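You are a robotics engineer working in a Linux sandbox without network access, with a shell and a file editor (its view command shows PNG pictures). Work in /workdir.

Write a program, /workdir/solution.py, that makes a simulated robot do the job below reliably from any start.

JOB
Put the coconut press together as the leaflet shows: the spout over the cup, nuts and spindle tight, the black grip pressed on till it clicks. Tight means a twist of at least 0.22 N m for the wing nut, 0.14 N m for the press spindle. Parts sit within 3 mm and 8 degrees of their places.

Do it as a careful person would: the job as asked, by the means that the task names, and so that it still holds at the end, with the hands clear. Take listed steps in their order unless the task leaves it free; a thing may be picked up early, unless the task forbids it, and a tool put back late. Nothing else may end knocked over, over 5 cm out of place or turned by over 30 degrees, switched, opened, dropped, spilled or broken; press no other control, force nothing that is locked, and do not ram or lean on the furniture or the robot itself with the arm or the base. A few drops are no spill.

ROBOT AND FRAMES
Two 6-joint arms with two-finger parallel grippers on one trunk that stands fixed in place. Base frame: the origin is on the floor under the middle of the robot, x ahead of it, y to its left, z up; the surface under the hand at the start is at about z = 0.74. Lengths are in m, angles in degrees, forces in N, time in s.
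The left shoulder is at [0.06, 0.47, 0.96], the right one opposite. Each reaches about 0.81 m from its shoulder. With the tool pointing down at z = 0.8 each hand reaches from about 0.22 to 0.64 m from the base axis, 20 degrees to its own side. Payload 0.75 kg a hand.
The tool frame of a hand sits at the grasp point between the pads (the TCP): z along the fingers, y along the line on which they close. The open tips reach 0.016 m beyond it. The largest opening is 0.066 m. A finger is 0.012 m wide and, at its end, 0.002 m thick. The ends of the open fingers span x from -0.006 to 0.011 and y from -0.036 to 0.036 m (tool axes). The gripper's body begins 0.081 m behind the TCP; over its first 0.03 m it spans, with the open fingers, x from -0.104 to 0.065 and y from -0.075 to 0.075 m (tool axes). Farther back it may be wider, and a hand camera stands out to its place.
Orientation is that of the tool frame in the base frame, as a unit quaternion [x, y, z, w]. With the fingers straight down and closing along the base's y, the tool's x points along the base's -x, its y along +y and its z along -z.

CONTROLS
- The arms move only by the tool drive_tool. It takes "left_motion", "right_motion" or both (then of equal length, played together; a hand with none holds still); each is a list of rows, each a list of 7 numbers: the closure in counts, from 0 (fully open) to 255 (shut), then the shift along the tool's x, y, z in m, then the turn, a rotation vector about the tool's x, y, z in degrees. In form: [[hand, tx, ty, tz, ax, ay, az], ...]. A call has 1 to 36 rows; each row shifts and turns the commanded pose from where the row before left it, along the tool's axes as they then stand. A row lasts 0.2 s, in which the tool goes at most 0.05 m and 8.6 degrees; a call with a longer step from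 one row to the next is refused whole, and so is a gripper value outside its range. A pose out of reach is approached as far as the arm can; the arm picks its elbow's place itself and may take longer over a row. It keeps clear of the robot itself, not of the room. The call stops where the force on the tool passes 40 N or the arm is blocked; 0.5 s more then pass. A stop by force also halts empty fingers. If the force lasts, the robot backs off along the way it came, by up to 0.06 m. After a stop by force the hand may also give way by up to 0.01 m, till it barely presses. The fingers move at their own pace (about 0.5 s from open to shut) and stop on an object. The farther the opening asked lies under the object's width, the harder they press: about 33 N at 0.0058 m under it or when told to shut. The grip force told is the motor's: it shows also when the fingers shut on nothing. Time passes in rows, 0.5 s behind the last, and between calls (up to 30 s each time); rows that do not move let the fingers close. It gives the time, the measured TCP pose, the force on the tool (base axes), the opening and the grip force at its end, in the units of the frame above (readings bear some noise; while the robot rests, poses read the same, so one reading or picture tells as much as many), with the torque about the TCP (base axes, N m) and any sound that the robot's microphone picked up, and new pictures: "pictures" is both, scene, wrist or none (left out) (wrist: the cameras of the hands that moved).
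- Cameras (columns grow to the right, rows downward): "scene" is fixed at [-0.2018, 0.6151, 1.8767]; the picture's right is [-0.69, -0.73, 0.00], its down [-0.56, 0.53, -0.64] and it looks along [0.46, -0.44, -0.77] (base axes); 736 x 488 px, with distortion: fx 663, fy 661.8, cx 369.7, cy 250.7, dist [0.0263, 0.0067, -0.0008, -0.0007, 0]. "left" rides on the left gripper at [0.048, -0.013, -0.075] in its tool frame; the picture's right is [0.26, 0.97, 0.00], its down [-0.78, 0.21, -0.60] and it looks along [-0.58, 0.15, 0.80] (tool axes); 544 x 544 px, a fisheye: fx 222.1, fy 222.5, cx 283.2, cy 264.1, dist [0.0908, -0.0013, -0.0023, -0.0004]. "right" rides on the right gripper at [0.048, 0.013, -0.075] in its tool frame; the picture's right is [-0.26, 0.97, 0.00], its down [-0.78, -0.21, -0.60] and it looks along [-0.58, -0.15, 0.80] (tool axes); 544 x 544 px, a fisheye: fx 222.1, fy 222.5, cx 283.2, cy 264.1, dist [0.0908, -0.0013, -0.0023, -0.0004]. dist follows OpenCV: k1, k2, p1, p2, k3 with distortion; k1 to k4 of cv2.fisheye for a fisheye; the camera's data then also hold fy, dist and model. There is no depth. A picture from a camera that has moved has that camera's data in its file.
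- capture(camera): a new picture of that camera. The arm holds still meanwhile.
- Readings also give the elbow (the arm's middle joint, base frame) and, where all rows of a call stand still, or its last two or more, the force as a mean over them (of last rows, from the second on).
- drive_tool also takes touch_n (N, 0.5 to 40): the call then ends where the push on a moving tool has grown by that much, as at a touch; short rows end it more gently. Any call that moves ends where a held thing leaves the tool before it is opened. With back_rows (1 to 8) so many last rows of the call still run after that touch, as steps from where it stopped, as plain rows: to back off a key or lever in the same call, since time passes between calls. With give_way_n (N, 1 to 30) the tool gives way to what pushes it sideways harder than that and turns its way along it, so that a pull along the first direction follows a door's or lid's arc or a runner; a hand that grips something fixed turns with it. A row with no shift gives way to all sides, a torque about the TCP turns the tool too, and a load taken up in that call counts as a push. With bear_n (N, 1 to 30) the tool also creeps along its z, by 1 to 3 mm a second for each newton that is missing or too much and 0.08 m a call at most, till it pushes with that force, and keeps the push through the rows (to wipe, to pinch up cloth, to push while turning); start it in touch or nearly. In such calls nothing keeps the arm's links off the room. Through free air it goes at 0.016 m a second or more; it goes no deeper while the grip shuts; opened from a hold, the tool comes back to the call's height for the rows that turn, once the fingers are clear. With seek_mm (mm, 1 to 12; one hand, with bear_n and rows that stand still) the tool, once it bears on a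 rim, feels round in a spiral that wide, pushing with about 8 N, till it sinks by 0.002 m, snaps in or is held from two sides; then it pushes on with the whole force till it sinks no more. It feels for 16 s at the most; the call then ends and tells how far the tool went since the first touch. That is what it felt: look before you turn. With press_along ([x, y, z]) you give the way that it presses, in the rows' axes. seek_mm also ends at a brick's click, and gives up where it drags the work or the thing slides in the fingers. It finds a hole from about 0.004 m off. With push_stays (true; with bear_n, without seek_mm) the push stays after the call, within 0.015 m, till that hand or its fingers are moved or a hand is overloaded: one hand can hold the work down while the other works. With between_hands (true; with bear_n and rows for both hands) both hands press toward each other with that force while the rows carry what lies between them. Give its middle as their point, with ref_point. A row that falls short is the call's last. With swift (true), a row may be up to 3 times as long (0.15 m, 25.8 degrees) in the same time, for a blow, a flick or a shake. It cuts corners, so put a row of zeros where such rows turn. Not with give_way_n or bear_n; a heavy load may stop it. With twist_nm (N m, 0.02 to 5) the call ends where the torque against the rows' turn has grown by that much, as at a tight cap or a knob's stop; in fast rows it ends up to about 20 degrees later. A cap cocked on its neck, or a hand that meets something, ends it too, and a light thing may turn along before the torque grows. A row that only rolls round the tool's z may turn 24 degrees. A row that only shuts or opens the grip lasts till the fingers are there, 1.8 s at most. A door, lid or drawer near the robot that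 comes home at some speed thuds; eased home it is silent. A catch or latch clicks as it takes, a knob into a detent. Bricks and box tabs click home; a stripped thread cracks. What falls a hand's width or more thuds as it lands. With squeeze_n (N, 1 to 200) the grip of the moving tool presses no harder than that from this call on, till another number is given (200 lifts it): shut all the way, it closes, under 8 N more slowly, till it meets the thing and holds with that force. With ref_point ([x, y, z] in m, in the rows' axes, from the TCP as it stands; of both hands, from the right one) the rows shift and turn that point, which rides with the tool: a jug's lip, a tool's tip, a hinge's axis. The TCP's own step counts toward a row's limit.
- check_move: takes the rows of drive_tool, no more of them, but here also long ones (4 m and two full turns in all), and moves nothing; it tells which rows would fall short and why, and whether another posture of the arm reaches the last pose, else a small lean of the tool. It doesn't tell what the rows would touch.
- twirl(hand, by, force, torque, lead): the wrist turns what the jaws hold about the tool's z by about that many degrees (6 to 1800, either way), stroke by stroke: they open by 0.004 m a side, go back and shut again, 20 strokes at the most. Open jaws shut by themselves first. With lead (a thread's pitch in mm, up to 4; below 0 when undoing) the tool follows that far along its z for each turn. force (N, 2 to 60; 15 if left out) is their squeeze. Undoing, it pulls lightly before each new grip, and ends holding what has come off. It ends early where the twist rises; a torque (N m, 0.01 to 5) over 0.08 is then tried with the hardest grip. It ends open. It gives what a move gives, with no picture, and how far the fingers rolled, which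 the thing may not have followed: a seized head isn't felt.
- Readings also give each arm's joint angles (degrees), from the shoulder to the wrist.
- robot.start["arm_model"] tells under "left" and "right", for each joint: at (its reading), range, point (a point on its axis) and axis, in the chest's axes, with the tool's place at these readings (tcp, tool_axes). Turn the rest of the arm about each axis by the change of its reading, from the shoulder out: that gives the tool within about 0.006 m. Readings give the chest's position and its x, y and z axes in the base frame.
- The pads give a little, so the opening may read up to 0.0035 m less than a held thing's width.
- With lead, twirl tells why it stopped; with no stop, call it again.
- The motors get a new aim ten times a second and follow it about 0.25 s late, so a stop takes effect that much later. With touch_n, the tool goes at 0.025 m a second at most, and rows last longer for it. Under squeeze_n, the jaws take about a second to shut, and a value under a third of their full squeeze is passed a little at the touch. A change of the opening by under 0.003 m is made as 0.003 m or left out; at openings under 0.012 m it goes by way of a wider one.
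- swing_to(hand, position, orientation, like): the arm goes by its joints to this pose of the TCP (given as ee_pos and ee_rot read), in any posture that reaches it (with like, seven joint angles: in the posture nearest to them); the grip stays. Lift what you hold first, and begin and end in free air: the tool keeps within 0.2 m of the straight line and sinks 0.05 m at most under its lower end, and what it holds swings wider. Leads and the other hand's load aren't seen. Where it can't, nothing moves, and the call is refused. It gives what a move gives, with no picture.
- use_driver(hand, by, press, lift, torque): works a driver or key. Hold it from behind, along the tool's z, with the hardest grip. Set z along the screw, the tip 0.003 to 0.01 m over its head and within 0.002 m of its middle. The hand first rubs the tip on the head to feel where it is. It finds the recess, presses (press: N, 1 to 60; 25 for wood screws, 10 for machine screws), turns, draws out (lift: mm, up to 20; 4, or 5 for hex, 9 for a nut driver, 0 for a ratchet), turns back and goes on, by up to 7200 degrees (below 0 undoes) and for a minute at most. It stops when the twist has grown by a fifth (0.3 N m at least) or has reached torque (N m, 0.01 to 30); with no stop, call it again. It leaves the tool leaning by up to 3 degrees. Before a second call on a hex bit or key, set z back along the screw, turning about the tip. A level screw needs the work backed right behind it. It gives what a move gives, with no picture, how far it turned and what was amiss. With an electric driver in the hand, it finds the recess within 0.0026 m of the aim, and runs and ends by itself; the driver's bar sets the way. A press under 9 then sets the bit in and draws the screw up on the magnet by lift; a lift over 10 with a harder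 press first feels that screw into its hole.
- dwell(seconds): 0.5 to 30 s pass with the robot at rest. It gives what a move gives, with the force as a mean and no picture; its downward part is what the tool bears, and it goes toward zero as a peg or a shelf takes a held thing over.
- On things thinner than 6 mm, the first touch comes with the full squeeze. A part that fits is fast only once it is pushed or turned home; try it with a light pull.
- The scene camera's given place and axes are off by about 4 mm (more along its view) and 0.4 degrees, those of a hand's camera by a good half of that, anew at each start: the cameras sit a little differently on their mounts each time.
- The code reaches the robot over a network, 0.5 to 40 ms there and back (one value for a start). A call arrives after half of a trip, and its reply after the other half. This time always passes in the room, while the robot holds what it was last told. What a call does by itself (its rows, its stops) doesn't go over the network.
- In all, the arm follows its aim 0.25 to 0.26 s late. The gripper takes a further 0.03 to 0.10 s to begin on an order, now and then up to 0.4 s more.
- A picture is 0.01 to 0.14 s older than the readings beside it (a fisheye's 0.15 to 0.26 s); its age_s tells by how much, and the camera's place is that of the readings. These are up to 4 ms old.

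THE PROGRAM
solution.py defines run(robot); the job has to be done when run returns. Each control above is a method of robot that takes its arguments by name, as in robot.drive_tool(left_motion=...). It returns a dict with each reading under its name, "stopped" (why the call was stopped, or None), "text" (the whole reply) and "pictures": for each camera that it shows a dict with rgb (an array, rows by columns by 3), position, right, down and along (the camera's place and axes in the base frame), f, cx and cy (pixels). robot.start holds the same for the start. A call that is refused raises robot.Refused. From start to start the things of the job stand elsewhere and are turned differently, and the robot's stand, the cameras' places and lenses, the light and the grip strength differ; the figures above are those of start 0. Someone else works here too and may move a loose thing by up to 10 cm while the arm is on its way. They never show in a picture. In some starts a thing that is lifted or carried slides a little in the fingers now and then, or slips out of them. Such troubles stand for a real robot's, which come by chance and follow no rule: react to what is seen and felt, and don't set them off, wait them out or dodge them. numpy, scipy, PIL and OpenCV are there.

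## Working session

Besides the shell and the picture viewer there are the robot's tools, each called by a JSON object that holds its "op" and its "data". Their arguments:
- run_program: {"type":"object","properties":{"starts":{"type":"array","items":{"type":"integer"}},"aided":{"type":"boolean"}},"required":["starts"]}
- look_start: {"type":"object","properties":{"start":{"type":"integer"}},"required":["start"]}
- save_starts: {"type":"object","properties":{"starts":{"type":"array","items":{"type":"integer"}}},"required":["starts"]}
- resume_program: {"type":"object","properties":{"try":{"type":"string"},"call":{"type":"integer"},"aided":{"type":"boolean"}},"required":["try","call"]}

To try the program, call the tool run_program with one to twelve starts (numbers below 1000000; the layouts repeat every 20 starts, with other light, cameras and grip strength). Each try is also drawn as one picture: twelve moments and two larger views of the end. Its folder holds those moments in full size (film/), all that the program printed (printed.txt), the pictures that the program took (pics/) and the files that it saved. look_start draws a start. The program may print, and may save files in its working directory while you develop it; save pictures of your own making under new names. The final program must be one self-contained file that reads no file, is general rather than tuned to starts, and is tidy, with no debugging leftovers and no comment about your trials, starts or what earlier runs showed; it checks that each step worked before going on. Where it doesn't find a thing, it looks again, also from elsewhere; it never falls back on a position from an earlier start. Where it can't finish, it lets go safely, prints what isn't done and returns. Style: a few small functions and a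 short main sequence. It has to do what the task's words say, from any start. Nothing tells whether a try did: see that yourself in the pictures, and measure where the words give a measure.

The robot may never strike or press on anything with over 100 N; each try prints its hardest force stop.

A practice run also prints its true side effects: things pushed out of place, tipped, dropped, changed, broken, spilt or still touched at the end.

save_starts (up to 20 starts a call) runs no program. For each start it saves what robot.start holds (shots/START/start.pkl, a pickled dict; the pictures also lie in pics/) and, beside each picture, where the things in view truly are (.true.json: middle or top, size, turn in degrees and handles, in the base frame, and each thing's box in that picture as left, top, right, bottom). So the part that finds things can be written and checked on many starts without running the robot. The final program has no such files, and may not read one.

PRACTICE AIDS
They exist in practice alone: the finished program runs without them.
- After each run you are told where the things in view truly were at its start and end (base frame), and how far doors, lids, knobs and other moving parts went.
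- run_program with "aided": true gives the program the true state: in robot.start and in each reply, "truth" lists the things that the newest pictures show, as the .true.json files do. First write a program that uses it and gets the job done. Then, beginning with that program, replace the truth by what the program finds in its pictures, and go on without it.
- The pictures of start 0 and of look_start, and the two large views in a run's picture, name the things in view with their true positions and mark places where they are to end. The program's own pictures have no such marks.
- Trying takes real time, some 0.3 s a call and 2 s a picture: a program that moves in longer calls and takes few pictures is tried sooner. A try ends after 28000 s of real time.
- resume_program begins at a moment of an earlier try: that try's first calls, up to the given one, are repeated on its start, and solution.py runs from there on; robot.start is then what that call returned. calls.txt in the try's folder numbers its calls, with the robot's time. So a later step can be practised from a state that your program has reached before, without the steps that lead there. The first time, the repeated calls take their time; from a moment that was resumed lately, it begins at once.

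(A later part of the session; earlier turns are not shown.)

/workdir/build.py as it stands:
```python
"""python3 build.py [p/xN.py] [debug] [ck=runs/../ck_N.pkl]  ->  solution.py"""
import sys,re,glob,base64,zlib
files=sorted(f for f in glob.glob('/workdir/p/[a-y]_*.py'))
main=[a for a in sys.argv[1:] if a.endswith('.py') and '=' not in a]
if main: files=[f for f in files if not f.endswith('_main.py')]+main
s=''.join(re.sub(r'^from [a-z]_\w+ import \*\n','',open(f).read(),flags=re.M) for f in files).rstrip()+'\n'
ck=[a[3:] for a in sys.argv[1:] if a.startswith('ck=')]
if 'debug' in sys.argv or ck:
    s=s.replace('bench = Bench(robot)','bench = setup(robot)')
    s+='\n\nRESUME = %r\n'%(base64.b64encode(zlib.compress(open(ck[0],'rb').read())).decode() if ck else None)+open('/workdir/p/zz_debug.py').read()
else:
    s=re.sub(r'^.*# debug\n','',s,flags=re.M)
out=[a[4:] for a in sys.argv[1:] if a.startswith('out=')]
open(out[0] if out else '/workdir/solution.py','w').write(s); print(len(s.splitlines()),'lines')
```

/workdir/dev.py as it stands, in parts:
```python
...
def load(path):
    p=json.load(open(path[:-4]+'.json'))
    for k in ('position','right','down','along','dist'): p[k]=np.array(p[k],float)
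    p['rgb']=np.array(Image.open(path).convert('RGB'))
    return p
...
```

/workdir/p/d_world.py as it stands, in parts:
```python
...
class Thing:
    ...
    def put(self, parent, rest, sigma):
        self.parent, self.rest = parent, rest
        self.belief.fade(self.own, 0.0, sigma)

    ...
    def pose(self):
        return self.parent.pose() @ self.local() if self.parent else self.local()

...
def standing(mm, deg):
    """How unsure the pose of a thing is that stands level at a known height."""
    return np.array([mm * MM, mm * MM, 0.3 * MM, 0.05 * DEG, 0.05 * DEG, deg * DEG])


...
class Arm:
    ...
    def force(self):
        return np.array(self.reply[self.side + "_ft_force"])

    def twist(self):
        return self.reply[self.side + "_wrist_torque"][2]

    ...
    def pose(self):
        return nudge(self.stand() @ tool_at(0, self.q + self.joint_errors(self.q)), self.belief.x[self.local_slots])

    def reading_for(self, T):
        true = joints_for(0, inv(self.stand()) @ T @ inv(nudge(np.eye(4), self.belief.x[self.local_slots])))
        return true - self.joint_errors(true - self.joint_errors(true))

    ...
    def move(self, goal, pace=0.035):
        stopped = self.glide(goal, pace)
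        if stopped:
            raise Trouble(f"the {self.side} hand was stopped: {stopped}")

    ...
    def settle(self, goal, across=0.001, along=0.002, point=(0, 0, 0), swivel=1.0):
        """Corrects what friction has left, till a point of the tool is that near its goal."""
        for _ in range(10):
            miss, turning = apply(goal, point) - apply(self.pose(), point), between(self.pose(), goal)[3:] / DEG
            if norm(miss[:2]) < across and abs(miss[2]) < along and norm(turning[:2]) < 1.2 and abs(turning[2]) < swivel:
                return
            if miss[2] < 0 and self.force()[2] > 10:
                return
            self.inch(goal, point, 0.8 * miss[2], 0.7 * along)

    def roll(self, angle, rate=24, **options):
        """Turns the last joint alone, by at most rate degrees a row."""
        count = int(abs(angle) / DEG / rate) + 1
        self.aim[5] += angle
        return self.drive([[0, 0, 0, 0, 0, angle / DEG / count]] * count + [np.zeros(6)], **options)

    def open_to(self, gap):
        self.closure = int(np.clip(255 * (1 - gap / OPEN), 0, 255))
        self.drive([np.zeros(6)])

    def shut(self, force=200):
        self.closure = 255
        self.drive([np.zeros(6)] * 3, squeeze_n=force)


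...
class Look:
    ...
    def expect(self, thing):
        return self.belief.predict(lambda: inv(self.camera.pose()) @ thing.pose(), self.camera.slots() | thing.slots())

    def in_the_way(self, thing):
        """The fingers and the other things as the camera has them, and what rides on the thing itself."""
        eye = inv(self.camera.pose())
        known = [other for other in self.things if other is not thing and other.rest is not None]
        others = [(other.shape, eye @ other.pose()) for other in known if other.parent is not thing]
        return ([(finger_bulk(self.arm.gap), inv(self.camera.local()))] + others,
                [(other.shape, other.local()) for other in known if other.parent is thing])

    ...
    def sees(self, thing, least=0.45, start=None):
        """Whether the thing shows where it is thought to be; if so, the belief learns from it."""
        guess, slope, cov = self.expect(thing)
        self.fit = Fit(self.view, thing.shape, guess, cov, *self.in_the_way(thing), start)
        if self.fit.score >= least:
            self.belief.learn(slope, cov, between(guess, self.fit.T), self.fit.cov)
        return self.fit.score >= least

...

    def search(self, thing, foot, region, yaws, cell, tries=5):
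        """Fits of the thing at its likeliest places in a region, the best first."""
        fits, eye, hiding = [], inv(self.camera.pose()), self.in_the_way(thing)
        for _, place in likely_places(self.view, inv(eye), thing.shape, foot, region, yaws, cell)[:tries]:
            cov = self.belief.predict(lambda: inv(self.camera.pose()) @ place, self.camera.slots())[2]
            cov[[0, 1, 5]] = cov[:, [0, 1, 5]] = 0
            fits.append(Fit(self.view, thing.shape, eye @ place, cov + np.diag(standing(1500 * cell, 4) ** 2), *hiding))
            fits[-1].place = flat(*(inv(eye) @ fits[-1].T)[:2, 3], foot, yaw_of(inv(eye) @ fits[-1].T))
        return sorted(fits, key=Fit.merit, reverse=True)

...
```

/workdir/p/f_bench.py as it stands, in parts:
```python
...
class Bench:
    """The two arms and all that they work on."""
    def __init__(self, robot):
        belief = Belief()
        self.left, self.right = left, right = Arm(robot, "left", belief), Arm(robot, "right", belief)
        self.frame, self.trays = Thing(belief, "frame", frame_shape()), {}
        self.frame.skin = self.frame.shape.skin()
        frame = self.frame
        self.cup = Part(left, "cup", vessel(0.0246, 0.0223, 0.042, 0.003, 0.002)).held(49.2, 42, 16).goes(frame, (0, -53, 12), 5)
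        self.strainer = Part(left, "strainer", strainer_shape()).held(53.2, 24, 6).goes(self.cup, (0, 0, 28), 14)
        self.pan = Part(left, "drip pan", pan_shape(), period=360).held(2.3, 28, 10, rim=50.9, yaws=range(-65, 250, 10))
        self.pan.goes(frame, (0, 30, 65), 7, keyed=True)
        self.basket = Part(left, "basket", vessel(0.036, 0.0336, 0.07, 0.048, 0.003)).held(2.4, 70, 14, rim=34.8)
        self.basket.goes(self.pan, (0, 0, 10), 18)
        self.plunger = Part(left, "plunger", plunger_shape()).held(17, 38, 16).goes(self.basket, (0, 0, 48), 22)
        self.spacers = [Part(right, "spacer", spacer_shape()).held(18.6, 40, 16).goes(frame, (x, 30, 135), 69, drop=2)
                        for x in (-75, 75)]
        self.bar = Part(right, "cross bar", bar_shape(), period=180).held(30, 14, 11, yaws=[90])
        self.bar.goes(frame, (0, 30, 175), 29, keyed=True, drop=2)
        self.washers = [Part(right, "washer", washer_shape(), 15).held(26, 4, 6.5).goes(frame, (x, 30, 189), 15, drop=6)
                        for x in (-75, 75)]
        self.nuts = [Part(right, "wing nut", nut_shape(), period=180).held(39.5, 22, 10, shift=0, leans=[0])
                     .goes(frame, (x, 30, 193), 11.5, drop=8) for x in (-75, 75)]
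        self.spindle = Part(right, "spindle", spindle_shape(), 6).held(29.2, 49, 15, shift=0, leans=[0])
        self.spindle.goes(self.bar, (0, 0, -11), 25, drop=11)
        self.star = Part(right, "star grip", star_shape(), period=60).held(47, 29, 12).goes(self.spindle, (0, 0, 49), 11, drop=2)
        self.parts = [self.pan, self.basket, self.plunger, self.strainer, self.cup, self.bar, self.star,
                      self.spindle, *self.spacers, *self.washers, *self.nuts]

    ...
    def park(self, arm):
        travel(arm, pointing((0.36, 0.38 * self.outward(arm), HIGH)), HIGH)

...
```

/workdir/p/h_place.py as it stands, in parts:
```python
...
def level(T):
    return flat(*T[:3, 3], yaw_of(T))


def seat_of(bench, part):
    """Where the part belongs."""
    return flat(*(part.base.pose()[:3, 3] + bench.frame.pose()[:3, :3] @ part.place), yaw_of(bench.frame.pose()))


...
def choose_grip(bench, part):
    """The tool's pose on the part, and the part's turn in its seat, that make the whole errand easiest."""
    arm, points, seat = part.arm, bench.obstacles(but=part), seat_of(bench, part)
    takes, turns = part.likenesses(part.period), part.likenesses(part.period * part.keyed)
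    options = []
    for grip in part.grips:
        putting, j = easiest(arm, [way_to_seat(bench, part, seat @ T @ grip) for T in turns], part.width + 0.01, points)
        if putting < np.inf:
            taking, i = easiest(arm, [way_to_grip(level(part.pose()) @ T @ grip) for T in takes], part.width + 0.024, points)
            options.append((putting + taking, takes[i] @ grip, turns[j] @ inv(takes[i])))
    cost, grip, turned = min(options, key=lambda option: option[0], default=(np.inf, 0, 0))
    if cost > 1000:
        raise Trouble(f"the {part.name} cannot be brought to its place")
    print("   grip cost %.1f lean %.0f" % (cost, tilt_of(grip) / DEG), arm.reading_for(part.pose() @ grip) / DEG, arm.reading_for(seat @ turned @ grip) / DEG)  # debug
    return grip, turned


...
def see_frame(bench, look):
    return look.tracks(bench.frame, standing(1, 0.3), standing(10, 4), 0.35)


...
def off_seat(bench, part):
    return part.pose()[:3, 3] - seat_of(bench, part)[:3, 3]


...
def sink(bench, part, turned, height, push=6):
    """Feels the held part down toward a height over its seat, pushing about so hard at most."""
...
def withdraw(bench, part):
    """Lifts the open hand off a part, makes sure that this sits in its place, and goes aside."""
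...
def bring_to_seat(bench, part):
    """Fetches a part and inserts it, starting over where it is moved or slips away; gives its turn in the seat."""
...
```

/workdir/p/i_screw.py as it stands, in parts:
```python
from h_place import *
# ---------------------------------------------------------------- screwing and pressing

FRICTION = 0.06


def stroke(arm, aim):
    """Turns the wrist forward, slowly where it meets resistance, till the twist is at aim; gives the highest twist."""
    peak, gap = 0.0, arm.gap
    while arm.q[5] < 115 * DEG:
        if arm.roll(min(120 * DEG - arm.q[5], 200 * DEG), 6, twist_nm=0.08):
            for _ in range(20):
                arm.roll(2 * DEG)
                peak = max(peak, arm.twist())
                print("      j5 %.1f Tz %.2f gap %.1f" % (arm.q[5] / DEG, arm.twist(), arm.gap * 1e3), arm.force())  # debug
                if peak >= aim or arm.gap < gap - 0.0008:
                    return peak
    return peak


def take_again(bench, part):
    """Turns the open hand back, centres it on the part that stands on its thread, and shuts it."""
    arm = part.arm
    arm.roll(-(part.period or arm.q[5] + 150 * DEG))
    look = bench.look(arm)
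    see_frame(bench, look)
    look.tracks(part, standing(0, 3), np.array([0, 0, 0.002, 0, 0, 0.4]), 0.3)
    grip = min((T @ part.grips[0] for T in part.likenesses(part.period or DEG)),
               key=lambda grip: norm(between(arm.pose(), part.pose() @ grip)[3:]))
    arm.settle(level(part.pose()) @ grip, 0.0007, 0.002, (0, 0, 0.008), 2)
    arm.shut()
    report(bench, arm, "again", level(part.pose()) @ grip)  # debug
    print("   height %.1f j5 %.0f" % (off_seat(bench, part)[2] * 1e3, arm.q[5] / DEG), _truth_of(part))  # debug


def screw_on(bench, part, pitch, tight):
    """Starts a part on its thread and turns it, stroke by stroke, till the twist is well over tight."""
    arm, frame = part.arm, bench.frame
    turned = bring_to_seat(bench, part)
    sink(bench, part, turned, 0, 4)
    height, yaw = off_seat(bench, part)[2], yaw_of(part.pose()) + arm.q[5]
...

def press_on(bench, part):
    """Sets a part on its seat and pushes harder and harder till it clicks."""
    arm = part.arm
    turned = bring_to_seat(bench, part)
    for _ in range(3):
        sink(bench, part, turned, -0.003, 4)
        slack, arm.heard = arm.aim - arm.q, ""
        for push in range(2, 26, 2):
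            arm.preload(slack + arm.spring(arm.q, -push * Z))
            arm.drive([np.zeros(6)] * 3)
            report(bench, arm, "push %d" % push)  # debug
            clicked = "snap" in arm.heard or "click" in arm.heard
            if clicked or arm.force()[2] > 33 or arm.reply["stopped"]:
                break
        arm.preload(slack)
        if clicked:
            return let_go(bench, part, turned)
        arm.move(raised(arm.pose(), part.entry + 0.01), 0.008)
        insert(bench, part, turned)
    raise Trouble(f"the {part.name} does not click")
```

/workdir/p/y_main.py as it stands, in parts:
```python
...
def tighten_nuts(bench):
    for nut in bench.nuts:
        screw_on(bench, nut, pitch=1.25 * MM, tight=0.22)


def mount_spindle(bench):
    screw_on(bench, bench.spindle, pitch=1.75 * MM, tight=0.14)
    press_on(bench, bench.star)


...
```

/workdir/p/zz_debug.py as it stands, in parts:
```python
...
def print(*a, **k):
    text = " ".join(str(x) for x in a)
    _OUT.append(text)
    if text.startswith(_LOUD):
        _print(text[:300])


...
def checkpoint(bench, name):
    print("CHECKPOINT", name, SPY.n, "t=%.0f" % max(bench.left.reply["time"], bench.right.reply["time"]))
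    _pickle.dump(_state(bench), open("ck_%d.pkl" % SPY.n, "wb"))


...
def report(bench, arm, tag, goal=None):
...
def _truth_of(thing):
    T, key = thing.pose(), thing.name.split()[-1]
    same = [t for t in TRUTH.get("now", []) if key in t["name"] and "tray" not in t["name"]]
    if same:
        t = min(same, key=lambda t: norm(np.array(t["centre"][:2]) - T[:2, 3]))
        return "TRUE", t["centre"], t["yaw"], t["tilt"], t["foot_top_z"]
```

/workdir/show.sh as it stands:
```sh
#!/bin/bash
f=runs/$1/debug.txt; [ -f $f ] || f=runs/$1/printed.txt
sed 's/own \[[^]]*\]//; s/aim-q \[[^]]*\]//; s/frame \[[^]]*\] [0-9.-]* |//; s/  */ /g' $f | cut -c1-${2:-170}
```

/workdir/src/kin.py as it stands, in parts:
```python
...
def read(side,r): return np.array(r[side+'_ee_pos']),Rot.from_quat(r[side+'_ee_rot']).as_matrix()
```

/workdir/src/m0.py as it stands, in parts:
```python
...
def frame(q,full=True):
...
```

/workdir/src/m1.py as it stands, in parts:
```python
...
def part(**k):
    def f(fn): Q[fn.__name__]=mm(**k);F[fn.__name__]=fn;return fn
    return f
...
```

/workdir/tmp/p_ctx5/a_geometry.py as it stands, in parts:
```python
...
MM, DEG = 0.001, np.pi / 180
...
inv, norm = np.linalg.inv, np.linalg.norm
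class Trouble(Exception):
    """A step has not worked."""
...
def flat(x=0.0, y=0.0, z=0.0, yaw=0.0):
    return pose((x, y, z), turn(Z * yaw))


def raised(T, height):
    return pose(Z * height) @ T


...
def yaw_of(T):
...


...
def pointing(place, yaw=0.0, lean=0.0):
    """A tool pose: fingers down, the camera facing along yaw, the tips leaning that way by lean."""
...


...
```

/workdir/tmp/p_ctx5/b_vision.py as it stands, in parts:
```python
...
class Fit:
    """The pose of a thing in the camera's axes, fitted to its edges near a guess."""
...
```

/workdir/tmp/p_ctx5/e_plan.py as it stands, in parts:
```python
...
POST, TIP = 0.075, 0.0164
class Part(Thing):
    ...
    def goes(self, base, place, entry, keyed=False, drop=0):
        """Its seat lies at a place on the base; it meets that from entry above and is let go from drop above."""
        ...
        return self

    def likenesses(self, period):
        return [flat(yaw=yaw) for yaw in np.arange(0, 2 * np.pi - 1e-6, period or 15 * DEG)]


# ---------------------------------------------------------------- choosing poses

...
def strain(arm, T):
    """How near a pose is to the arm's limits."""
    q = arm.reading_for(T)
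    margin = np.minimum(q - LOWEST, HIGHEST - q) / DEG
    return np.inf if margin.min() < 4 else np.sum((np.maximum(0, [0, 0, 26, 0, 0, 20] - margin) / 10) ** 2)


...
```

```bash
cd /workdir; ls runs/024_start5; for r in 024_start1 024_start2 024_start5 024_start6; do echo == $r; ./show.sh $r 200 | grep -B1 -E "left at|JUMP" | grep -v "^--" | sed 's/moved \[[^]]*\]//' ; done | cut -c1-150; grep -l "left the tool" runs/*/*.txt
```

```text
calls.txt
ck_109.pkl
ck_129.pkl
ck_147.pkl
ck_171.pkl
ck_187.pkl
ck_210.pkl
ck_227.pkl
ck_251.pkl
ck_277.pkl
ck_305.pkl
ck_329.pkl
ck_350.pkl
ck_368.pkl
ck_386.pkl
ck_402.pkl
ck_419.pkl
ck_437.pkl
ck_462.pkl
ck_480.pkl
ck_493.pkl
ck_509.pkl
ck_638.pkl
ck_655.pkl
ck_793.pkl
ck_811.pkl
ck_86.pkl
ck_922.pkl
ck_941.pkl
debug.txt
film
film.png
log.pkl
pics
printed.txt
solution.py
== 024_start1
 #88 sees cup True 0.61/1.00  | err [ 2.5 5.1 -0.5] tilt 0.5 true 0
 left at [ 0.3 -0.11 -0.77] tilt 0.5 True ('TRUE', [0.327, 0.004, 0.773], 73.0, 0, [0.752, 0.794])
 #123 sees strainer True 0.73/1.00  | err [ 2. 5.8 -0.2] tilt 0.1 true 0
 left at [-0.17 -0.15 0.29] tilt 0.1 True ('TRUE', [0.327, 0.003, 0.792], -17.0, 0, [0.78, 0.804])
 #157 sees drip pan True 0.65/0.79  | err [ 0.3 -5.4 -0. ] tilt 0.4 true 0
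 left at [ 0.21 0.3 -0.11] tilt 0.4 True ('TRUE', [0.308, -0.064, 0.819], 164.0, 0, [0.805, 0.833])
 #198 sees basket True 0.53/0.80  | err [3.7 6. 0.6] tilt 0.4 true 0
 left at [ 0.51 -0.95 0.7 ] tilt 0.4 True ('TRUE', [0.305, -0.077, 0.85], -91.0, 0, [0.815, 0.885])
 #240 sees plunger True 0.72/0.90  | err [3. 4.3 1. ] tilt 0.8 true 0
 left at [ 0.47 -1.29 0.82] tilt 0.8 True ('TRUE', [0.306, -0.078, 0.882], 87.0, 0, [0.863, 0.901])
 #285 sees spacer True 0.68/0.86  | err [ 2. 3.4 -0. ] tilt 0.2 true 0
 left at [-0.02 0.44 0.18] tilt 0.2 True ('TRUE', [0.377, -0.095, 0.895], -16.0, 0, [0.875, 0.915])
 #322 sees spacer True 0.59/0.86  | err [ 2.7 4.2 -1.7] tilt 0.3 true 0
 left at [-0.42 -0.1 -1.41] tilt 0.3 True ('TRUE', [0.232, -0.056, 0.895], 90.0, 0, [0.875, 0.915])
 #386 sees cross bar True 0.78/0.91  | err [ 2.6 4.3 -0.5] tilt 0.2 true 0
 left at [ 0.82 -0.75 -0.62] tilt 0.2 True ('TRUE', [0.306, -0.077, 0.922], -16.0, 0, [0.915, 0.929])
 #422 sees washer True 0.68/0.89  | err [ 3.1 3.8 -0.8] tilt 1.3 true 0
 left at [-0.85 0.07 -1.02] tilt 1.3 True ('TRUE', [0.376, -0.096, 0.931], -15.0, 0, [0.929, 0.933])
 #455 sees washer True 0.71/0.89  | err [3.2 4.1 1. ] tilt 0.2 true 0
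 left at [-0.05 0.41 0.85] tilt 0.2 True ('TRUE', [0.232, -0.055, 0.931], -15.0, 0, [0.929, 0.933])
 #590 sees wing nut True 0.62/1.00  | err [2.2 3.3 0.4] tilt 0.2 true 0
 left at [-0.01 -0.16 -0.16] tilt 0.2 True ('TRUE', [0.377, -0.103, 0.944], -39.0, 0, [0.933, 0.955])
== 024_start2
 #169 sees cup True 0.86/1.00  | err [-1. -5.3 -0.5] tilt 0.2 true 0
 left at [ 0.42 -0.23 -0.75] tilt 0.2 True ('TRUE', [0.376, 0.015, 0.773], 54.0, 0, [0.752, 0.794])
 #205 sees strainer True 0.76/1.00  | err [-2. -5. 0.1] tilt 0.1 true 0
 left at [ 0.09 -0.04 0.25] tilt 0.1 True ('TRUE', [0.377, 0.015, 0.792], -36.0, 0, [0.78, 0.804])
 #244 sees drip pan True 0.63/0.70  | err [ -9.7 -15.1 0.5] tilt 0.2 true 0
 left at [-0.39 0.06 0.23] tilt 0.2 True ('TRUE', [0.335, -0.042, 0.819], 144.0, 0, [0.805, 0.833])
 #288 sees basket True 0.57/0.78  | err [-2.4 -4.9 0.7] tilt 0.6 true 0
 left at [ 0.29 -0.26 0.51] tilt 0.6 True ('TRUE', [0.328, -0.052, 0.85], -93.0, 0, [0.815, 0.885])
 #329 sees plunger True 0.74/0.89  | err [-1.6 -5.3 1.3] tilt 1.0 true 0
 left at [-1.24 0.73 0.86] tilt 1.0 True ('TRUE', [0.326, -0.051, 0.882], -81.0, 0, [0.863, 0.901])
 #371 sees spacer True 0.55/0.86  | err [-2.5 -5.3 -0.2] tilt 0.2 true 0
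 left at [-0.61 0.16 -0.15] tilt 0.2 True ('TRUE', [0.389, -0.095, 0.895], 70.0, 0, [0.875, 0.915])
 #417 sees spacer True 0.64/0.86  | err [-1.8 -3.1 -1.4] tilt 0.3 true 0
 left at [-0.06 0.48 -1.13] tilt 0.3 True ('TRUE', [0.267, -0.009, 0.895], 71.0, 0, [0.875, 0.915])
 #503 sees cross bar True 0.78/0.91  | err [-1.5 -4.5 -0.7] tilt 0.1 true 0
 left at [ 0.01 -1.32 -0.65] tilt 0.1 True ('TRUE', [0.328, -0.053, 0.922], -35.0, 0, [0.915, 0.929])
 #540 sees washer True 0.75/0.89  | err [-2. -4.6 0.1] tilt 1.6 true 0
 left at [ 0.4 -0.44 -0.04] tilt 1.6 True ('TRUE', [0.39, -0.096, 0.931], 146.0, 0, [0.929, 0.933])
 #572 sees washer True 0.73/0.90  | err [-0.2 -3.3 0.4] tilt 1.0 true 0
 left at [-0.25 -0.12 0.31] tilt 1.0 True ('TRUE', [0.266, -0.009, 0.931], -34.0, 0, [0.929, 0.933])
 #706 sees wing nut True 0.66/1.00  | err [-2.3 -4.4 0.8] tilt 0.2 true 0
 left at [-0.09 -0.34 0.12] tilt 0.2 True ('TRUE', [0.387, -0.104, 0.944], 137.0, 0, [0.933, 0.955])
 #861 sees frame True 0.69/0.39  | err [-1.5 -3.8 0.8] tilt 0.1 true 0
 JUMP wing nut 0.35 -> 0.60 [ -0.33 -0.37 0.23 0.02 -0.05 -42.23]
== 024_start5
 #128 sees cup True 0.83/1.00  | err [ 1.9 -3.1 -0.1] tilt 0.2 true 0
 left at [ 0.28 0.46 -0.34] tilt 0.2 True ('TRUE', [0.312, -0.001, 0.773], -86.0, 0, [0.752, 0.794])
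 #170 sees strainer True 0.56/1.00  | err [ 3.9 -2.4 0.3] tilt 0.6 true 0
 left at [-0.11 0.76 0.05] tilt 0.6 True ('TRUE', [0.311, -0.001, 0.792], 4.0, 0, [0.78, 0.804])
 #209 sees drip pan True 0.58/0.69  | err [ 4.1 -15.8 0.8] tilt 0.4 true 0
 left at [ 0.6 -0.62 0.13] tilt 0.4 True ('TRUE', [0.317, -0.072, 0.819], -178.0, 0, [0.805, 0.833])
 #250 sees basket True 0.54/0.77  | err [ 3.6 -1.7 1.7] tilt 0.2 true 0
 left at [0.04 0.25 0.94] tilt 0.2 True ('TRUE', [0.318, -0.085, 0.85], -115.0, 0, [0.815, 0.885])
 #304 sees plunger True 0.73/0.84  | err [ 3.1 -2.5 1.2] tilt 1.4 true 0
 left at [-0.11 -0.08 -0. ] tilt 1.4 True ('TRUE', [0.318, -0.084, 0.882], 79.0, 0, [0.863, 0.901])
 #349 sees spacer True 0.67/0.86  | err [ 3.4 -3.5 0. ] tilt 0.5 true 0
 left at [-0.16 -0.54 -0.16] tilt 0.5 True ('TRUE', [0.392, -0.079, 0.895], 56.0, 0, [0.875, 0.915])
 #385 sees frame True 0.76/0.49  | err [ 4.3 -2.7 0.2] tilt 0.0 true 0
 JUMP spacer 0.47 -> 0.56 [ 0.22 -0.69 -5.17 0.6 0.01 -0. ]
 #385 sees spacer True 0.55/0.86  | err [ 3.2 -1.2 -5.7] tilt 0.7 true 0
 left at [-0.46 0.72 -5.99] tilt 0.7 True ('TRUE', [0.243, -0.091, 0.895], 115.0, 0, [0.875, 0.915])
 #418 sees cross bar True 0.77/0.90  | err [ 4.3 -2.1 -0.3] tilt 0.7 true 0
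 left at [ 0.58 0.77 -0.57] tilt 0.7 True ('TRUE', [0.318, -0.084, 0.922], 4.0, 0, [0.915, 0.929])
 #461 sees washer True 0.48/0.89  | err [ 4.8 -2.5 0.5] tilt 0.8 true 0
 left at [ 0.66 -0.9 0.66] tilt 0.8 True ('TRUE', [0.392, -0.08, 0.931], 10.0, 0, [0.929, 0.933])
 #492 sees washer True 0.74/0.89  | err [ 4. -1.8 0.5] tilt 0.5 true 0
 left at [-0.02 -0.59 0.33] tilt 0.5 True ('TRUE', [0.243, -0.091, 0.931], -170.0, 0, [0.929, 0.933])
 #637 sees wing nut True 0.59/1.00  | err [ 3.8 -3.3 0.7] tilt 0.1 true 0
 left at [-0.11 -0.43 0.49] tilt 0.1 True ('TRUE', [0.393, -0.081, 0.944], -15.0, 0, [0.933, 0.955])
 #792 sees wing nut True 0.59/1.00  | err [ 2.8 -3.2 1.6] tilt 0.1 true 0
 left at [-0.27 -0.65 1.16] tilt 0.1 True ('TRUE', [0.243, -0.092, 0.944], -17.0, 0, [0.933, 0.955])
 #921 sees spindle True 0.52/1.00  | err [ 3.5 -2.7 0.5] tilt 0.4 true 0
 left at [ 0.21 -0.26 0.57] tilt 0.4 True ('TRUE', [0.319, -0.087, 0.934], 106.0, 0, [0.904, 0.964])
 #968 sees star grip True 0.55/1.00  | err [ 3.1 -3.3 0.8] tilt 0.6 true 0
 left at [-0.94 0.97 0.41] tilt 0.6 True ('TRUE', [0.319, -0.087, 0.968], 64.0, 0, [0.953, 0.982])
== 024_start6
 #83 sees cup True 0.88/1.00  | err [-2.5 0.5 -0.4] tilt 0.1 true 0
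 left at [ 0.15 0.41 -0.67] tilt 0.1 True ('TRUE', [0.341, 0.014, 0.773], -83.0, 0, [0.752, 0.794])
 #116 sees strainer True 0.65/1.00  | err [-2.2 0.8 0.3] tilt 0.4 true 0
 left at [0.22 0.19 0.35] tilt 0.4 True ('TRUE', [0.342, 0.014, 0.792], 7.0, 0, [0.78, 0.804])
 #154 sees drip pan True 0.69/0.80  | err [ -1.4 -11.2 0. ] tilt 0.1 true 0
 left at [-0. -0.65 -0.39] tilt 0.1 True ('TRUE', [0.342, -0.058, 0.819], -180.0, 0, [0.805, 0.833])
 #189 sees basket True 0.56/0.77  | err [-1.4 0.8 1.6] tilt 0.2 true 0
 left at [-0.39 0.38 1.31] tilt 0.2 True ('TRUE', [0.342, -0.07, 0.85], -97.0, 0, [0.815, 0.885])
 #221 sees plunger True 0.82/0.85  | err [-2.2 0.4 1. ] tilt 1.1 true 0
 left at [-0.53 0.3 0.14] tilt 1.1 True ('TRUE', [0.342, -0.07, 0.882], -83.0, 0, [0.863, 0.901])
 #262 sees spacer True 0.45/0.85  | err [-0.8 0.6 0.3] tilt 0.8 true 0
 left at [-0.03 -0.27 0.12] tilt 0.8 True ('TRUE', [0.417, -0.069, 0.895], 2.0, 0, [0.875, 0.915])
 #295 sees spacer True 0.62/0.86  | err [-1.6 0.4 -0.1] tilt 0.3 true 0
 left at [-0.13 -0.24 -0.26] tilt 0.3 True ('TRUE', [0.267, -0.071, 0.895], 2.0, 0, [0.875, 0.915])
 #329 sees cross bar True 0.76/0.91  | err [-1.4 0.5 0. ] tilt 0.4 true 0
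 left at [ 0.45 0.71 -0.32] tilt 0.4 True ('TRUE', [0.343, -0.069, 0.922], 1.0, 0, [0.915, 0.929])
 #374 sees washer True 0.72/0.90  | err [-1.6 0.2 -0.8] tilt 1.0 true 0
 left at [-0.15 0.07 -1.31] tilt 1.0 True ('TRUE', [0.418, -0.068, 0.931], -178.0, 0, [0.929, 0.933])
 #412 sees washer True 0.41/0.89  | err [-1.6 -0.1 1.8] tilt 0.6 true 0
 left at [ 0.63 -0.31 1.15] tilt 0.6 True ('TRUE', [0.268, -0.07, 0.931], 3.0, 0, [0.929, 0.933])
 #574 sees wing nut True 0.32/1.00  | err [-1.8 0.6 1.5] tilt 0.1 true 0
 left at [-0.23 -0.16 0.85] tilt 0.1 True ('TRUE', [0.419, -0.073, 0.944], -105.0, 0, [0.933, 0.955])
 #714 sees wing nut True 0.54/1.00  | err [-1.1 -0.4 2.1] tilt 0.2 true 0
 left at [-0.28 -0.68 1.11] tilt 0.2 True ('TRUE', [0.268, -0.072, 0.944], -22.0, 0, [0.933, 0.955])
 #830 sees spindle True 0.51/1.00  | err [-1.8 0.6 0.4] tilt 0.4 true 0
 left at [ 0.1 -0.22 0.12] tilt 0.4 True ('TRUE', [0.344, -0.072, 0.934], 97.0, 0, [0.904, 0.964])
 #884 sees star grip True 0.69/1.00  | err [-2.2 0.3 0.5] tilt 0.7 true 0
 left at [-0.49 0.15 -0.07] tilt 0.7 True ('TRUE', [0.344, -0.072, 0.968], 59.0, 0, [0.953, 0.982])
runs/008_start12/printed.txt
runs/009_start12/printed.txt
runs/012_start12/printed.txt
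runs/024_start1/debug.txt
runs/024_start2/debug.txt
runs/024_start6/debug.txt
```

```bash
cd /workdir; for r in 024_start5 024_start6; do ./show.sh $r 200 | awk '/PART spindle/{c++} c>=1' | grep -E "j5 .* Tz|peak|#.*drive_tool|height" | head -60; done; cat runs/024_start5/printed.txt
```

```text
#838 stroke peak 0.00: tcp [321.19 -87.51 964.83] gap 29.0 F [-0.2 -0.2 -0.9] T [-0.23 0.14 0.03] 
 height 11.0 j5 -149 ('TRUE', [0.318, -0.086, 0.943], -59.0, 0, [0.913, 0.973])
#847 stroke peak 0.00: tcp [321.66 -88.87 962.76] gap 29.0 F [ 3.2 3.5 -5. ] T [0.14 0.06 0.04] 
 height 9.8 j5 -150 ('TRUE', [0.319, -0.087, 0.942], 32.0, 0, [0.912, 0.972])
#856 stroke peak 0.00: tcp [321.87 -88.62 963.32] gap 29.0 F [-0.4 -1.7 -0.1] T [0.03 0.11 0.09] 
 height 8.7 j5 -149 ('TRUE', [0.319, -0.087, 0.941], 123.0, 0, [0.911, 0.971])
#867 stroke peak 0.00: tcp [321.77 -88.98 963.21] gap 29.0 F [ 2.2 2.7 -0.6] T [-0.22 0.29 0.03] 
 height 7.2 j5 -149 ('TRUE', [0.319, -0.087, 0.94], -146.0, 0, [0.91, 0.97])
#878 stroke peak 0.00: tcp [321.75 -88.47 958.45] gap 29.0 F [2.9 3.1 0.1] T [-0.18 0.26 0.03] 
 height 6.3 j5 -150 ('TRUE', [0.319, -0.087, 0.938], -55.0, 0, [0.908, 0.968])
#885 stroke peak 0.00: tcp [322.05 -89.29 957.74] gap 29.0 F [1.9 4.7 0.8] T [0.06 0.18 0.03] 
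 height 5.1 j5 -149 ('TRUE', [0.319, -0.087, 0.937], 35.0, 0, [0.907, 0.967])
#893 stroke peak 0.00: tcp [321.34 -88.74 957.51] gap 29.0 F [ 1.8 2.9 -0.1] T [-0.16 0.29 0.05] 
 height 3.7 j5 -150 ('TRUE', [0.319, -0.087, 0.936], 126.0, 0, [0.906, 0.966])
#900 stroke peak 0.00: tcp [321.64 -88.76 958.1 ] gap 29.0 F [1.2 3.3 0.2] T [-0.19 0.09 0.03] 
 height 2.2 j5 -150 ('TRUE', [0.319, -0.087, 0.934], -144.0, 0, [0.904, 0.964])
 #909 drive_tool: stopped in row 18 (right hand): the torque grew by the amount asked; the commanded pose is now the measured one 
 j5 -55.3 Tz 0.11 gap 29.0 [-0.7 -2.5 0.2]
 j5 -53.5 Tz 0.12 gap 29.0 [-0.8 -1.3 -2.1]
 j5 -51.4 Tz 0.13 gap 29.0 [-1. -2.6 -2.5]
 j5 -49.8 Tz 0.12 gap 29.0 [ 0.5 -1.3 0.8]
 j5 -47.5 Tz 0.21 gap 29.0 [-1.6 -1.8 -2.3]
 j5 -46.0 Tz 0.21 gap 29.0 [-1.3 -1.2 1.8]
 j5 -44.0 Tz 0.23 gap 29.0 [-1. -3.2 0.2]
 j5 -42.1 Tz 0.25 gap 29.0 [-1.5 -3.7 -1.5]
 j5 -40.4 Tz 0.29 gap 29.0 [ 0.2 -1.1 2.3]
#918 stroke peak 0.29: tcp [322.6 -90.11 954.23] gap 29.0 F [ 0.2 -1.1 2.3] T [0.09 0.13 0.29] 
 #963 drive_tool: None heard: snap
#754 stroke peak 0.00: tcp [341.88 -70.71 963.03] gap 29.2 F [0. 0.1 6.1] T [-0.26 0.16 0.06] 
 height 10.2 j5 -149 ('TRUE', [0.344, -0.072, 0.943], -59.0, 0, [0.913, 0.974])
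#763 stroke peak 0.00: tcp [341.99 -70.54 962.86] gap 29.2 F [ 0.3 -0.6 -0.6] T [-0.08 0.26 0.01] 
 height 9.3 j5 -150 ('TRUE', [0.344, -0.072, 0.942], 32.0, 0, [0.912, 0.972])
#771 stroke peak 0.00: tcp [341.88 -71.04 962.26] gap 29.2 F [ 2.3 1.5 -7.8] T [ 0.09 -0.06 0.04] 
 height 7.2 j5 -150 ('TRUE', [0.344, -0.072, 0.941], 123.0, 0, [0.911, 0.971])
#780 stroke peak 0.00: tcp [341.7 -70.84 959.45] gap 29.2 F [4. 5.1 0.7] T [-0.16 0.18 0.05] 
 height 6.5 j5 -150 ('TRUE', [0.344, -0.072, 0.94], -146.0, 0, [0.91, 0.97])
#791 stroke peak 0.00: tcp [341.99 -70.84 961.76] gap 29.2 F [2.5 3.1 0.2] T [-0.29 0.27 0.03] 
 height 5.2 j5 -149 ('TRUE', [0.344, -0.072, 0.938], -56.0, 0, [0.908, 0.968])
#799 stroke peak 0.00: tcp [342.1 -70.82 956.86] gap 29.2 F [-0.3 -0.7 -0.4] T [ 0.29 -0.22 0.04] 
 height 4.2 j5 -150 ('TRUE', [0.344, -0.072, 0.937], 35.0, 0, [0.907, 0.967])
#807 stroke peak 0.00: tcp [341.58 -70.51 958.18] gap 29.2 F [ 3.3 3.1 -4.4] T [0.01 0.06 0.05] 
 height 2.6 j5 -150 ('TRUE', [0.344, -0.072, 0.936], 126.0, 0, [0.906, 0.966])
#814 stroke peak 0.00: tcp [341.99 -70.7 956.87] gap 29.2 F [-3.1 -2.3 -0.5] T [ 0.23 -0.1 0.05] 
 height 1.7 j5 -150 ('TRUE', [0.344, -0.072, 0.935], -144.0, 0, [0.905, 0.965])
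 #819 drive_tool: stopped in row 20 (right hand): the torque grew by the amount asked; the commanded pose is now the measured one 
 j5 -43.2 Tz 0.04 gap 29.2 [0.7 1.1 5.6]
 j5 -41.7 Tz 0.15 gap 29.2 [0. 0.4 4.4]
 j5 -39.9 Tz 0.16 gap 29.2 [0.6 0.6 4.1]
 j5 -38.0 Tz 0.15 gap 29.2 [-0.4 0.8 1.2]
 j5 -35.8 Tz 0.17 gap 29.2 [1. 1.1 3.9]
 j5 -34.3 Tz 0.20 gap 29.2 [0.4 0.7 2.7]
 j5 -32.4 Tz 0.21 gap 29.2 [0.4 0.9 1.5]
 j5 -30.3 Tz 0.27 gap 29.2 [1.4 1.1 1.4]
#827 stroke peak 0.27: tcp [342.25 -71.67 956.36] gap 29.2 F [1.4 1.1 1.4] T [0. 0.22 0.27] 
 #879 drive_tool: None heard: snap
The press is put together.
calls 975 cpu 68
```

```bash
cd /workdir; cp -r p tmp/p_ctx6
python3 - <<'E'
import re
def sub(f,a,b):
    s=open(f).read(); assert s.count(a)==1,(f,a,s.count(a)); open(f,'w').write(s.replace(a,b))
sub('p/d_world.py','''    def search(self, thing, foot''','''    def sees_turned(self, thing, least):
        """Sees a thing that may have been turned about its upright axis by any angle."""
        (guess, _, cov), hiding = self.expect(thing), self.in_the_way(thing)
        fits = [(Fit(self.view, thing.shape, guess @ T, cov, *hiding), T) for T in thing.likenesses(0, thing.period)]
        fit, turned = max(fits, key=lambda pair: pair[0].score)
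        thing.rest = thing.rest @ turned
        return self.sees(thing, least, fit.T)

    def search(self, thing, foot''')
sub('p/e_plan.py','''    def likenesses(self, period):
        return [flat(yaw=yaw) for yaw in np.arange(0, 2 * np.pi - 1e-6, period or 15 * DEG)]
''','''    def screws(self, pitch, twist, fork=0):
        """It is screwed till the wrist feels that twist: in a grip, or by fingers that stand fork apart against its wings."""
        self.pitch, self.twist, self.fork = pitch * MM, twist, fork * MM
        self.turning_grip = pointing(Z * (0.009 + TIP)) if fork else self.grips[0]
        return self


def turns(step, whole=2 * np.pi):
    """Turns about the upright; a step of 0 stands for a round thing."""
    return [flat(yaw=yaw) for yaw in np.arange(0, max(whole - 1e-6, 1e-6), step or 15 * DEG)]
''')
s=open('p/e_plan.py').read()
t=s[s.index('def turns(step'):s.index('# ---------------------------------------------------------------- choosing poses')]
open('p/e_plan.py','w').write(s.replace(t,''))
sub('p/a_geometry.py','def raised(T, height):',t+'def raised(T, height):')
sub('p/d_world.py','thing.likenesses(0, thing.period)','turns(0, thing.period)')
sub('p/h_place.py','''    takes, turns = part.likenesses(part.period), part.likenesses(part.period * part.keyed)''','''    takes, puts = turns(part.period), turns(part.period * part.keyed)''')
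sub('p/h_place.py','for T in turns], part.width + 0.01','for T in puts], part.width + 0.01')
sub('p/h_place.py','turns[j] @ inv(takes[i])','puts[j] @ inv(takes[i])')
sub('p/f_bench.py','''.goes(frame, (x, 30, 193), 11.5, drop=8) for x''','''.goes(frame, (x, 30, 193), 11.5, drop=8).screws(1.25, 0.42, fork=22) for x''')
sub('p/f_bench.py','''(0, 0, -11), 25, drop=11)''','''(0, 0, -11), 25, drop=11).screws(1.75, 0.28)''')
sub('p/e_plan.py','''np.sum((np.maximum(0, [0, 0, 26, 0, 0, 20] - margin) / 10) ** 2)''','''np.sum((np.maximum(0, [0, 0, 26, 0, 0, 20] - margin) / 10) ** 2) + 0.02 * q[5] ** 2''')
sub('p/d_world.py','''            if miss[2] < 0 and self.force()[2] > 10:
                return
''','''            if miss[2] < 0 and self.force()[2] > 10:
                return
            if norm(miss) > 0.02 or norm(turning) > 8:
                self.move(goal, 0.015)
                continue
''')
s=open('p/i_screw.py').read()
new='''from h_place import *
# ---------------------------------------------------------------- screwing and pressing

def stroke(arm, aim):
    """Turns the wrist forward, by small steps where that gets hard; tells whether the twist has reached aim."""
    for _ in range(6):
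        if arm.q[5] < 115 * DEG and arm.roll(min(120 * DEG - arm.q[5], 200 * DEG), 6, twist_nm=0.08):
            twists = [0.0]
            while len(twists) < 20 and arm.q[5] < 160 * DEG and not arm.roll(2 * DEG):
                twists.append(arm.twist())
                print("      j5 %.1f lag %.1f Tz %.2f gap %.1f" % (arm.q[5] / DEG, (arm.aim - arm.q)[5] / DEG, arm.twist(), arm.gap * 1e3), arm.force())  # debug
                if min(twists[-2:]) >= aim:
                    return True
    return False


def see_on_thread(bench, part, height):
    """Opens the hand and sees how the part stands on its thread, about that high over its seat."""
    seat = inv(bench.frame.pose()) @ seat_of(bench, part)
    part.arm.open_to(part.width + 0.013)
    part.put(bench.frame, raised(seat, height), standing(0.2, 8) + np.r_[0.0007 * Z, 0, 0, 0])
    look = bench.look(part.arm)
    see_frame(bench, look)
    return look.sees_turned(part, 0.35)


def take_again(part):
    """Turns the open hand back as far as it may, centres it on the part and takes hold."""
    arm = part.arm
    goal = min((level(part.pose()) @ T @ part.turning_grip for T in turns(part.period)),
               key=lambda T: (arm.reading_for(T)[5] + 155 * DEG) % (2 * np.pi))
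    arm.roll(arm.reading_for(goal)[5] - arm.q[5])
    arm.settle(goal, 0.001, 0.002, (0, 0, 0.008), 10)
    if part.fork:
        arm.open_to(part.fork)
    else:
        arm.shut()


def screw_on(bench, part):
    """Starts a part on its thread and turns it, stroke by stroke, till it is down and tight."""
    arm = part.arm
    sink(bench, part, bring_to_seat(bench, part), 0, 4)
    for _ in range(25):
        height, start = off_seat(bench, part)[2], arm.q[5]
        report(bench, arm, "begins j5 %.0f" % (start / DEG))  # debug
        tight = stroke(arm, part.twist)
        report(bench, arm, "stroke tight %s j5 %.0f" % (tight, arm.q[5] / DEG))  # debug
        see_on_thread(bench, part, max(0, height - part.pitch * (arm.q[5] - start) / (2 * np.pi)))
        print("   height %.1f yaw %.0f" % (off_seat(bench, part)[2] * 1e3, yaw_of(part.pose()) / DEG), _truth_of(part))  # debug
        if tight and off_seat(bench, part)[2] < 0.003:
            withdraw(bench, part)
            checkpoint(bench, part.name)  # debug
            return
        take_again(part)
    raise Trouble(f"the {part.name} does not get tight")


'''+s[s.index('def press_on'):]
open('p/i_screw.py','w').write(new)
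sub('p/y_main.py','screw_on(bench, nut, pitch=1.25 * MM, tight=0.22)','screw_on(bench, nut)')
sub('p/y_main.py','screw_on(bench, bench.spindle, pitch=1.75 * MM, tight=0.14)','screw_on(bench, bench.spindle)')
E
ls runs/024_start2/ck_*; grep CHECKPOINT runs/024_start2/debug.txt | tail -6; cat p/x12.py
```

```text
runs/024_start2/ck_124.pkl
runs/024_start2/ck_149.pkl
runs/024_start2/ck_170.pkl
runs/024_start2/ck_188.pkl
runs/024_start2/ck_206.pkl
runs/024_start2/ck_224.pkl
runs/024_start2/ck_245.pkl
runs/024_start2/ck_264.pkl
runs/024_start2/ck_289.pkl
runs/024_start2/ck_311.pkl
runs/024_start2/ck_330.pkl
runs/024_start2/ck_351.pkl
runs/024_start2/ck_372.pkl
runs/024_start2/ck_391.pkl
runs/024_start2/ck_418.pkl
runs/024_start2/ck_434.pkl
runs/024_start2/ck_504.pkl
runs/024_start2/ck_523.pkl
runs/024_start2/ck_541.pkl
runs/024_start2/ck_558.pkl
runs/024_start2/ck_573.pkl
runs/024_start2/ck_590.pkl
runs/024_start2/ck_707.pkl
runs/024_start2/ck_725.pkl
CHECKPOINT washer 541 t=931
CHECKPOINT washer brought 558 t=962
CHECKPOINT washer 573 t=982
CHECKPOINT wing nut brought 590 t=1020
CHECKPOINT wing nut 707 t=1274
CHECKPOINT wing nut brought 725 t=1305
def run(robot):
    bench = Bench(robot)
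    arm, star = bench.right, bench.star
    turned = flat(yaw=yaw_of(star.pose()) - yaw_of(bench.frame.pose()))
    hover(bench, star, turned)
    sink(bench, star, turned, -0.01, 4)
    look_at_work(bench, star)
    print("   on stub", off_seat(bench, star) * 1e3, "tilt %.1f" % (tilt_of(star.pose()) / DEG), _truth_of(star))
    checkpoint(bench, "on stub")
    slack = arm.aim - arm.q
    for push in (4, 8, 12, 16, 20, 24, 28):
        arm.preload(slack + arm.spring(arm.q, -push * Z))
        report(bench, arm, "push %d" % push)
        print(repr(arm.reply["text"][-300:]), [k for k in arm.reply])
        look_at_work(bench, star)
        print("   ", off_seat(bench, star) * 1e3, "tilt %.1f" % (tilt_of(star.pose()) / DEG), _truth_of(star))
    arm.preload(np.zeros(6))
    report(bench, arm, "relaxed")
    arm.open_to(OPEN)
    star.put(bench.frame, inv(bench.frame.pose()) @ star.pose(), spread(1.5, 1.5))
    arm.move(raised(arm.pose(), 0.035), 0.012)
    look = bench.look(arm); look.sees(bench.frame, .35); look.sees(star, 0.3)
    print("   DONE", off_seat(bench, star) * 1e3, _truth_of(star))
    bench.park(arm)
```

```bash
cd /workdir; python3 - <<'E'
import pickle
for r in ('022_start3','023_start3','024_start5','024_start6'):
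    s,L=pickle.load(open(f'runs/{r}/log.pkl','rb'))
    last=[e for e in L if e['reply'].get('truth')][-3:]
    for e in last:
        print(r,e['n'],[(t['name'],t['yaw'],t['centre'][2]) for t in e['reply']['truth'] if 'spindle' in t['name'] or 'star' in t['name'] or 'frame' in t['name']])
E
cat > p/x13.py <<'E'
def run(robot):
    bench = Bench(robot)
    for nut in bench.nuts:
        screw_on(bench, nut)
    screw_on(bench, bench.spindle)
    press_on(bench, bench.star)
    bench.park(bench.right)
E
python3 build.py p/x13.py ck=runs/024_start2/ck_573.pkl
```

```text
022_start3 1063 [('press frame', 178.0, 0.842), ('press spindle', 178.0, 0.934), ('star grip', 58.0, 0.999)]
022_start3 1064 [('press frame', 178.0, 0.842), ('press spindle', 178.0, 0.934), ('star grip', 58.0, 0.991)]
022_start3 1065 [('press frame', 178.0, 0.842), ('press spindle', 178.0, 0.934), ('star grip', 58.0, 0.991)]
023_start3 1097 [('press frame', 178.0, 0.842), ('press spindle', 178.0, 0.934), ('star grip', 58.0, 0.968)]
023_start3 1098 [('press frame', 178.0, 0.842), ('press spindle', 178.0, 0.934), ('star grip', 58.0, 0.968)]
023_start3 1099 [('press frame', 178.0, 0.842), ('press spindle', 178.0, 0.934), ('star grip', 58.0, 0.968)]
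024_start5 973 [('press frame', -176.0, 0.842), ('press spindle', 106.0, 0.934), ('star grip', 64.0, 0.968)]
024_start5 974 [('press frame', -176.0, 0.842), ('press spindle', 106.0, 0.934), ('star grip', 64.0, 0.968)]
024_start5 975 [('press frame', -176.0, 0.842), ('press spindle', 106.0, 0.934), ('star grip', 64.0, 0.968)]
024_start6 889 [('press frame', 180.0, 0.842), ('press spindle', 97.0, 0.934), ('star grip', 59.0, 0.968)]
024_start6 890 [('press frame', 180.0, 0.842), ('press spindle', 97.0, 0.934), ('star grip', 59.0, 0.968)]
024_start6 891 [('press frame', 180.0, 0.842), ('press spindle', 97.0, 0.934), ('star grip', 59.0, 0.968)]
1655 lines
```

{"op": "resume_program", "data": {"try": "024_start2", "call": 573, "aided": true}}

```text
start 2: the program ran to its end; ended at 1954 s after 470 calls; force stops 0; side effects: none; picture: runs/025_start2/film.png
truly, at the start (base frame, m): press frame middle [0.495, -0.08, 0.842], turned -21.0 degrees; milk cup middle [0.352, 0.203, 0.764], turned -89.0 degrees; milk strainer middle [0.361, 0.318, 0.755], turned -89.0 degrees; drip pan middle [0.528, 0.321, 0.757], turned -89.0 degrees; press basket middle [0.557, 0.198, 0.778], turned -89.0 degrees; plunger middle [0.455, 0.201, 0.762], turned -89.0 degrees; post spacer middle [0.489, -0.272, 0.763], turned -89.0 degrees; post spacer middle [0.49, -0.327, 0.763], turned -89.0 degrees; cross bar middle [0.565, -0.356, 0.75], turned -89.0 degrees; thick washer middle [0.419, -0.273, 0.757], turned -89.0 degrees; thick washer middle [0.42, -0.328, 0.757], turned -89.0 degrees; wing nut middle [0.344, -0.28, 0.754], turned -89.0 degrees; wing nut middle [0.345, -0.352, 0.754], turned -89.0 degrees; press spindle middle [0.492, -0.417, 0.776], turned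 -89.0 degrees; star grip middle [0.397, -0.429, 0.757], turned -89.0 degrees; fittings tray middle [0.455, -0.358, 0.755], turned -89.0 degrees
truly, at the end (base frame, m): press frame middle [0.345, -0.028, 0.842], turned 145.0 degrees; milk cup middle [0.375, 0.015, 0.773], turned 54.0 degrees; milk strainer middle [0.376, 0.015, 0.792], turned -36.0 degrees; drip pan middle [0.334, -0.042, 0.819], turned 144.0 degrees; press basket middle [0.327, -0.052, 0.85], turned -93.0 degrees; plunger middle [0.326, -0.051, 0.882], turned -80.0 degrees; post spacer middle [0.389, -0.095, 0.895], turned 70.0 degrees; post spacer middle [0.267, -0.009, 0.895], turned 71.0 degrees; cross bar middle [0.328, -0.053, 0.922], turned -35.0 degrees; thick washer middle [0.266, -0.009, 0.931], turned -35.0 degrees; thick washer middle [0.389, -0.096, 0.931], turned 145.0 degrees; wing nut middle [0.266, -0.009, 0.944], turned -49.0 degrees; wing nut middle [0.389, -0.095, 0.944], turned -61.0 degrees; press spindle middle [0.328, -0.053, 0.934], turned -34.0 degrees; star grip middle [0.328, -0.053, 0.968], turned -35.0 degrees; fittings tray middle [0.454, -0.358, 0.755], turned -89.0 degrees
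calls 1043 cpu 45
```

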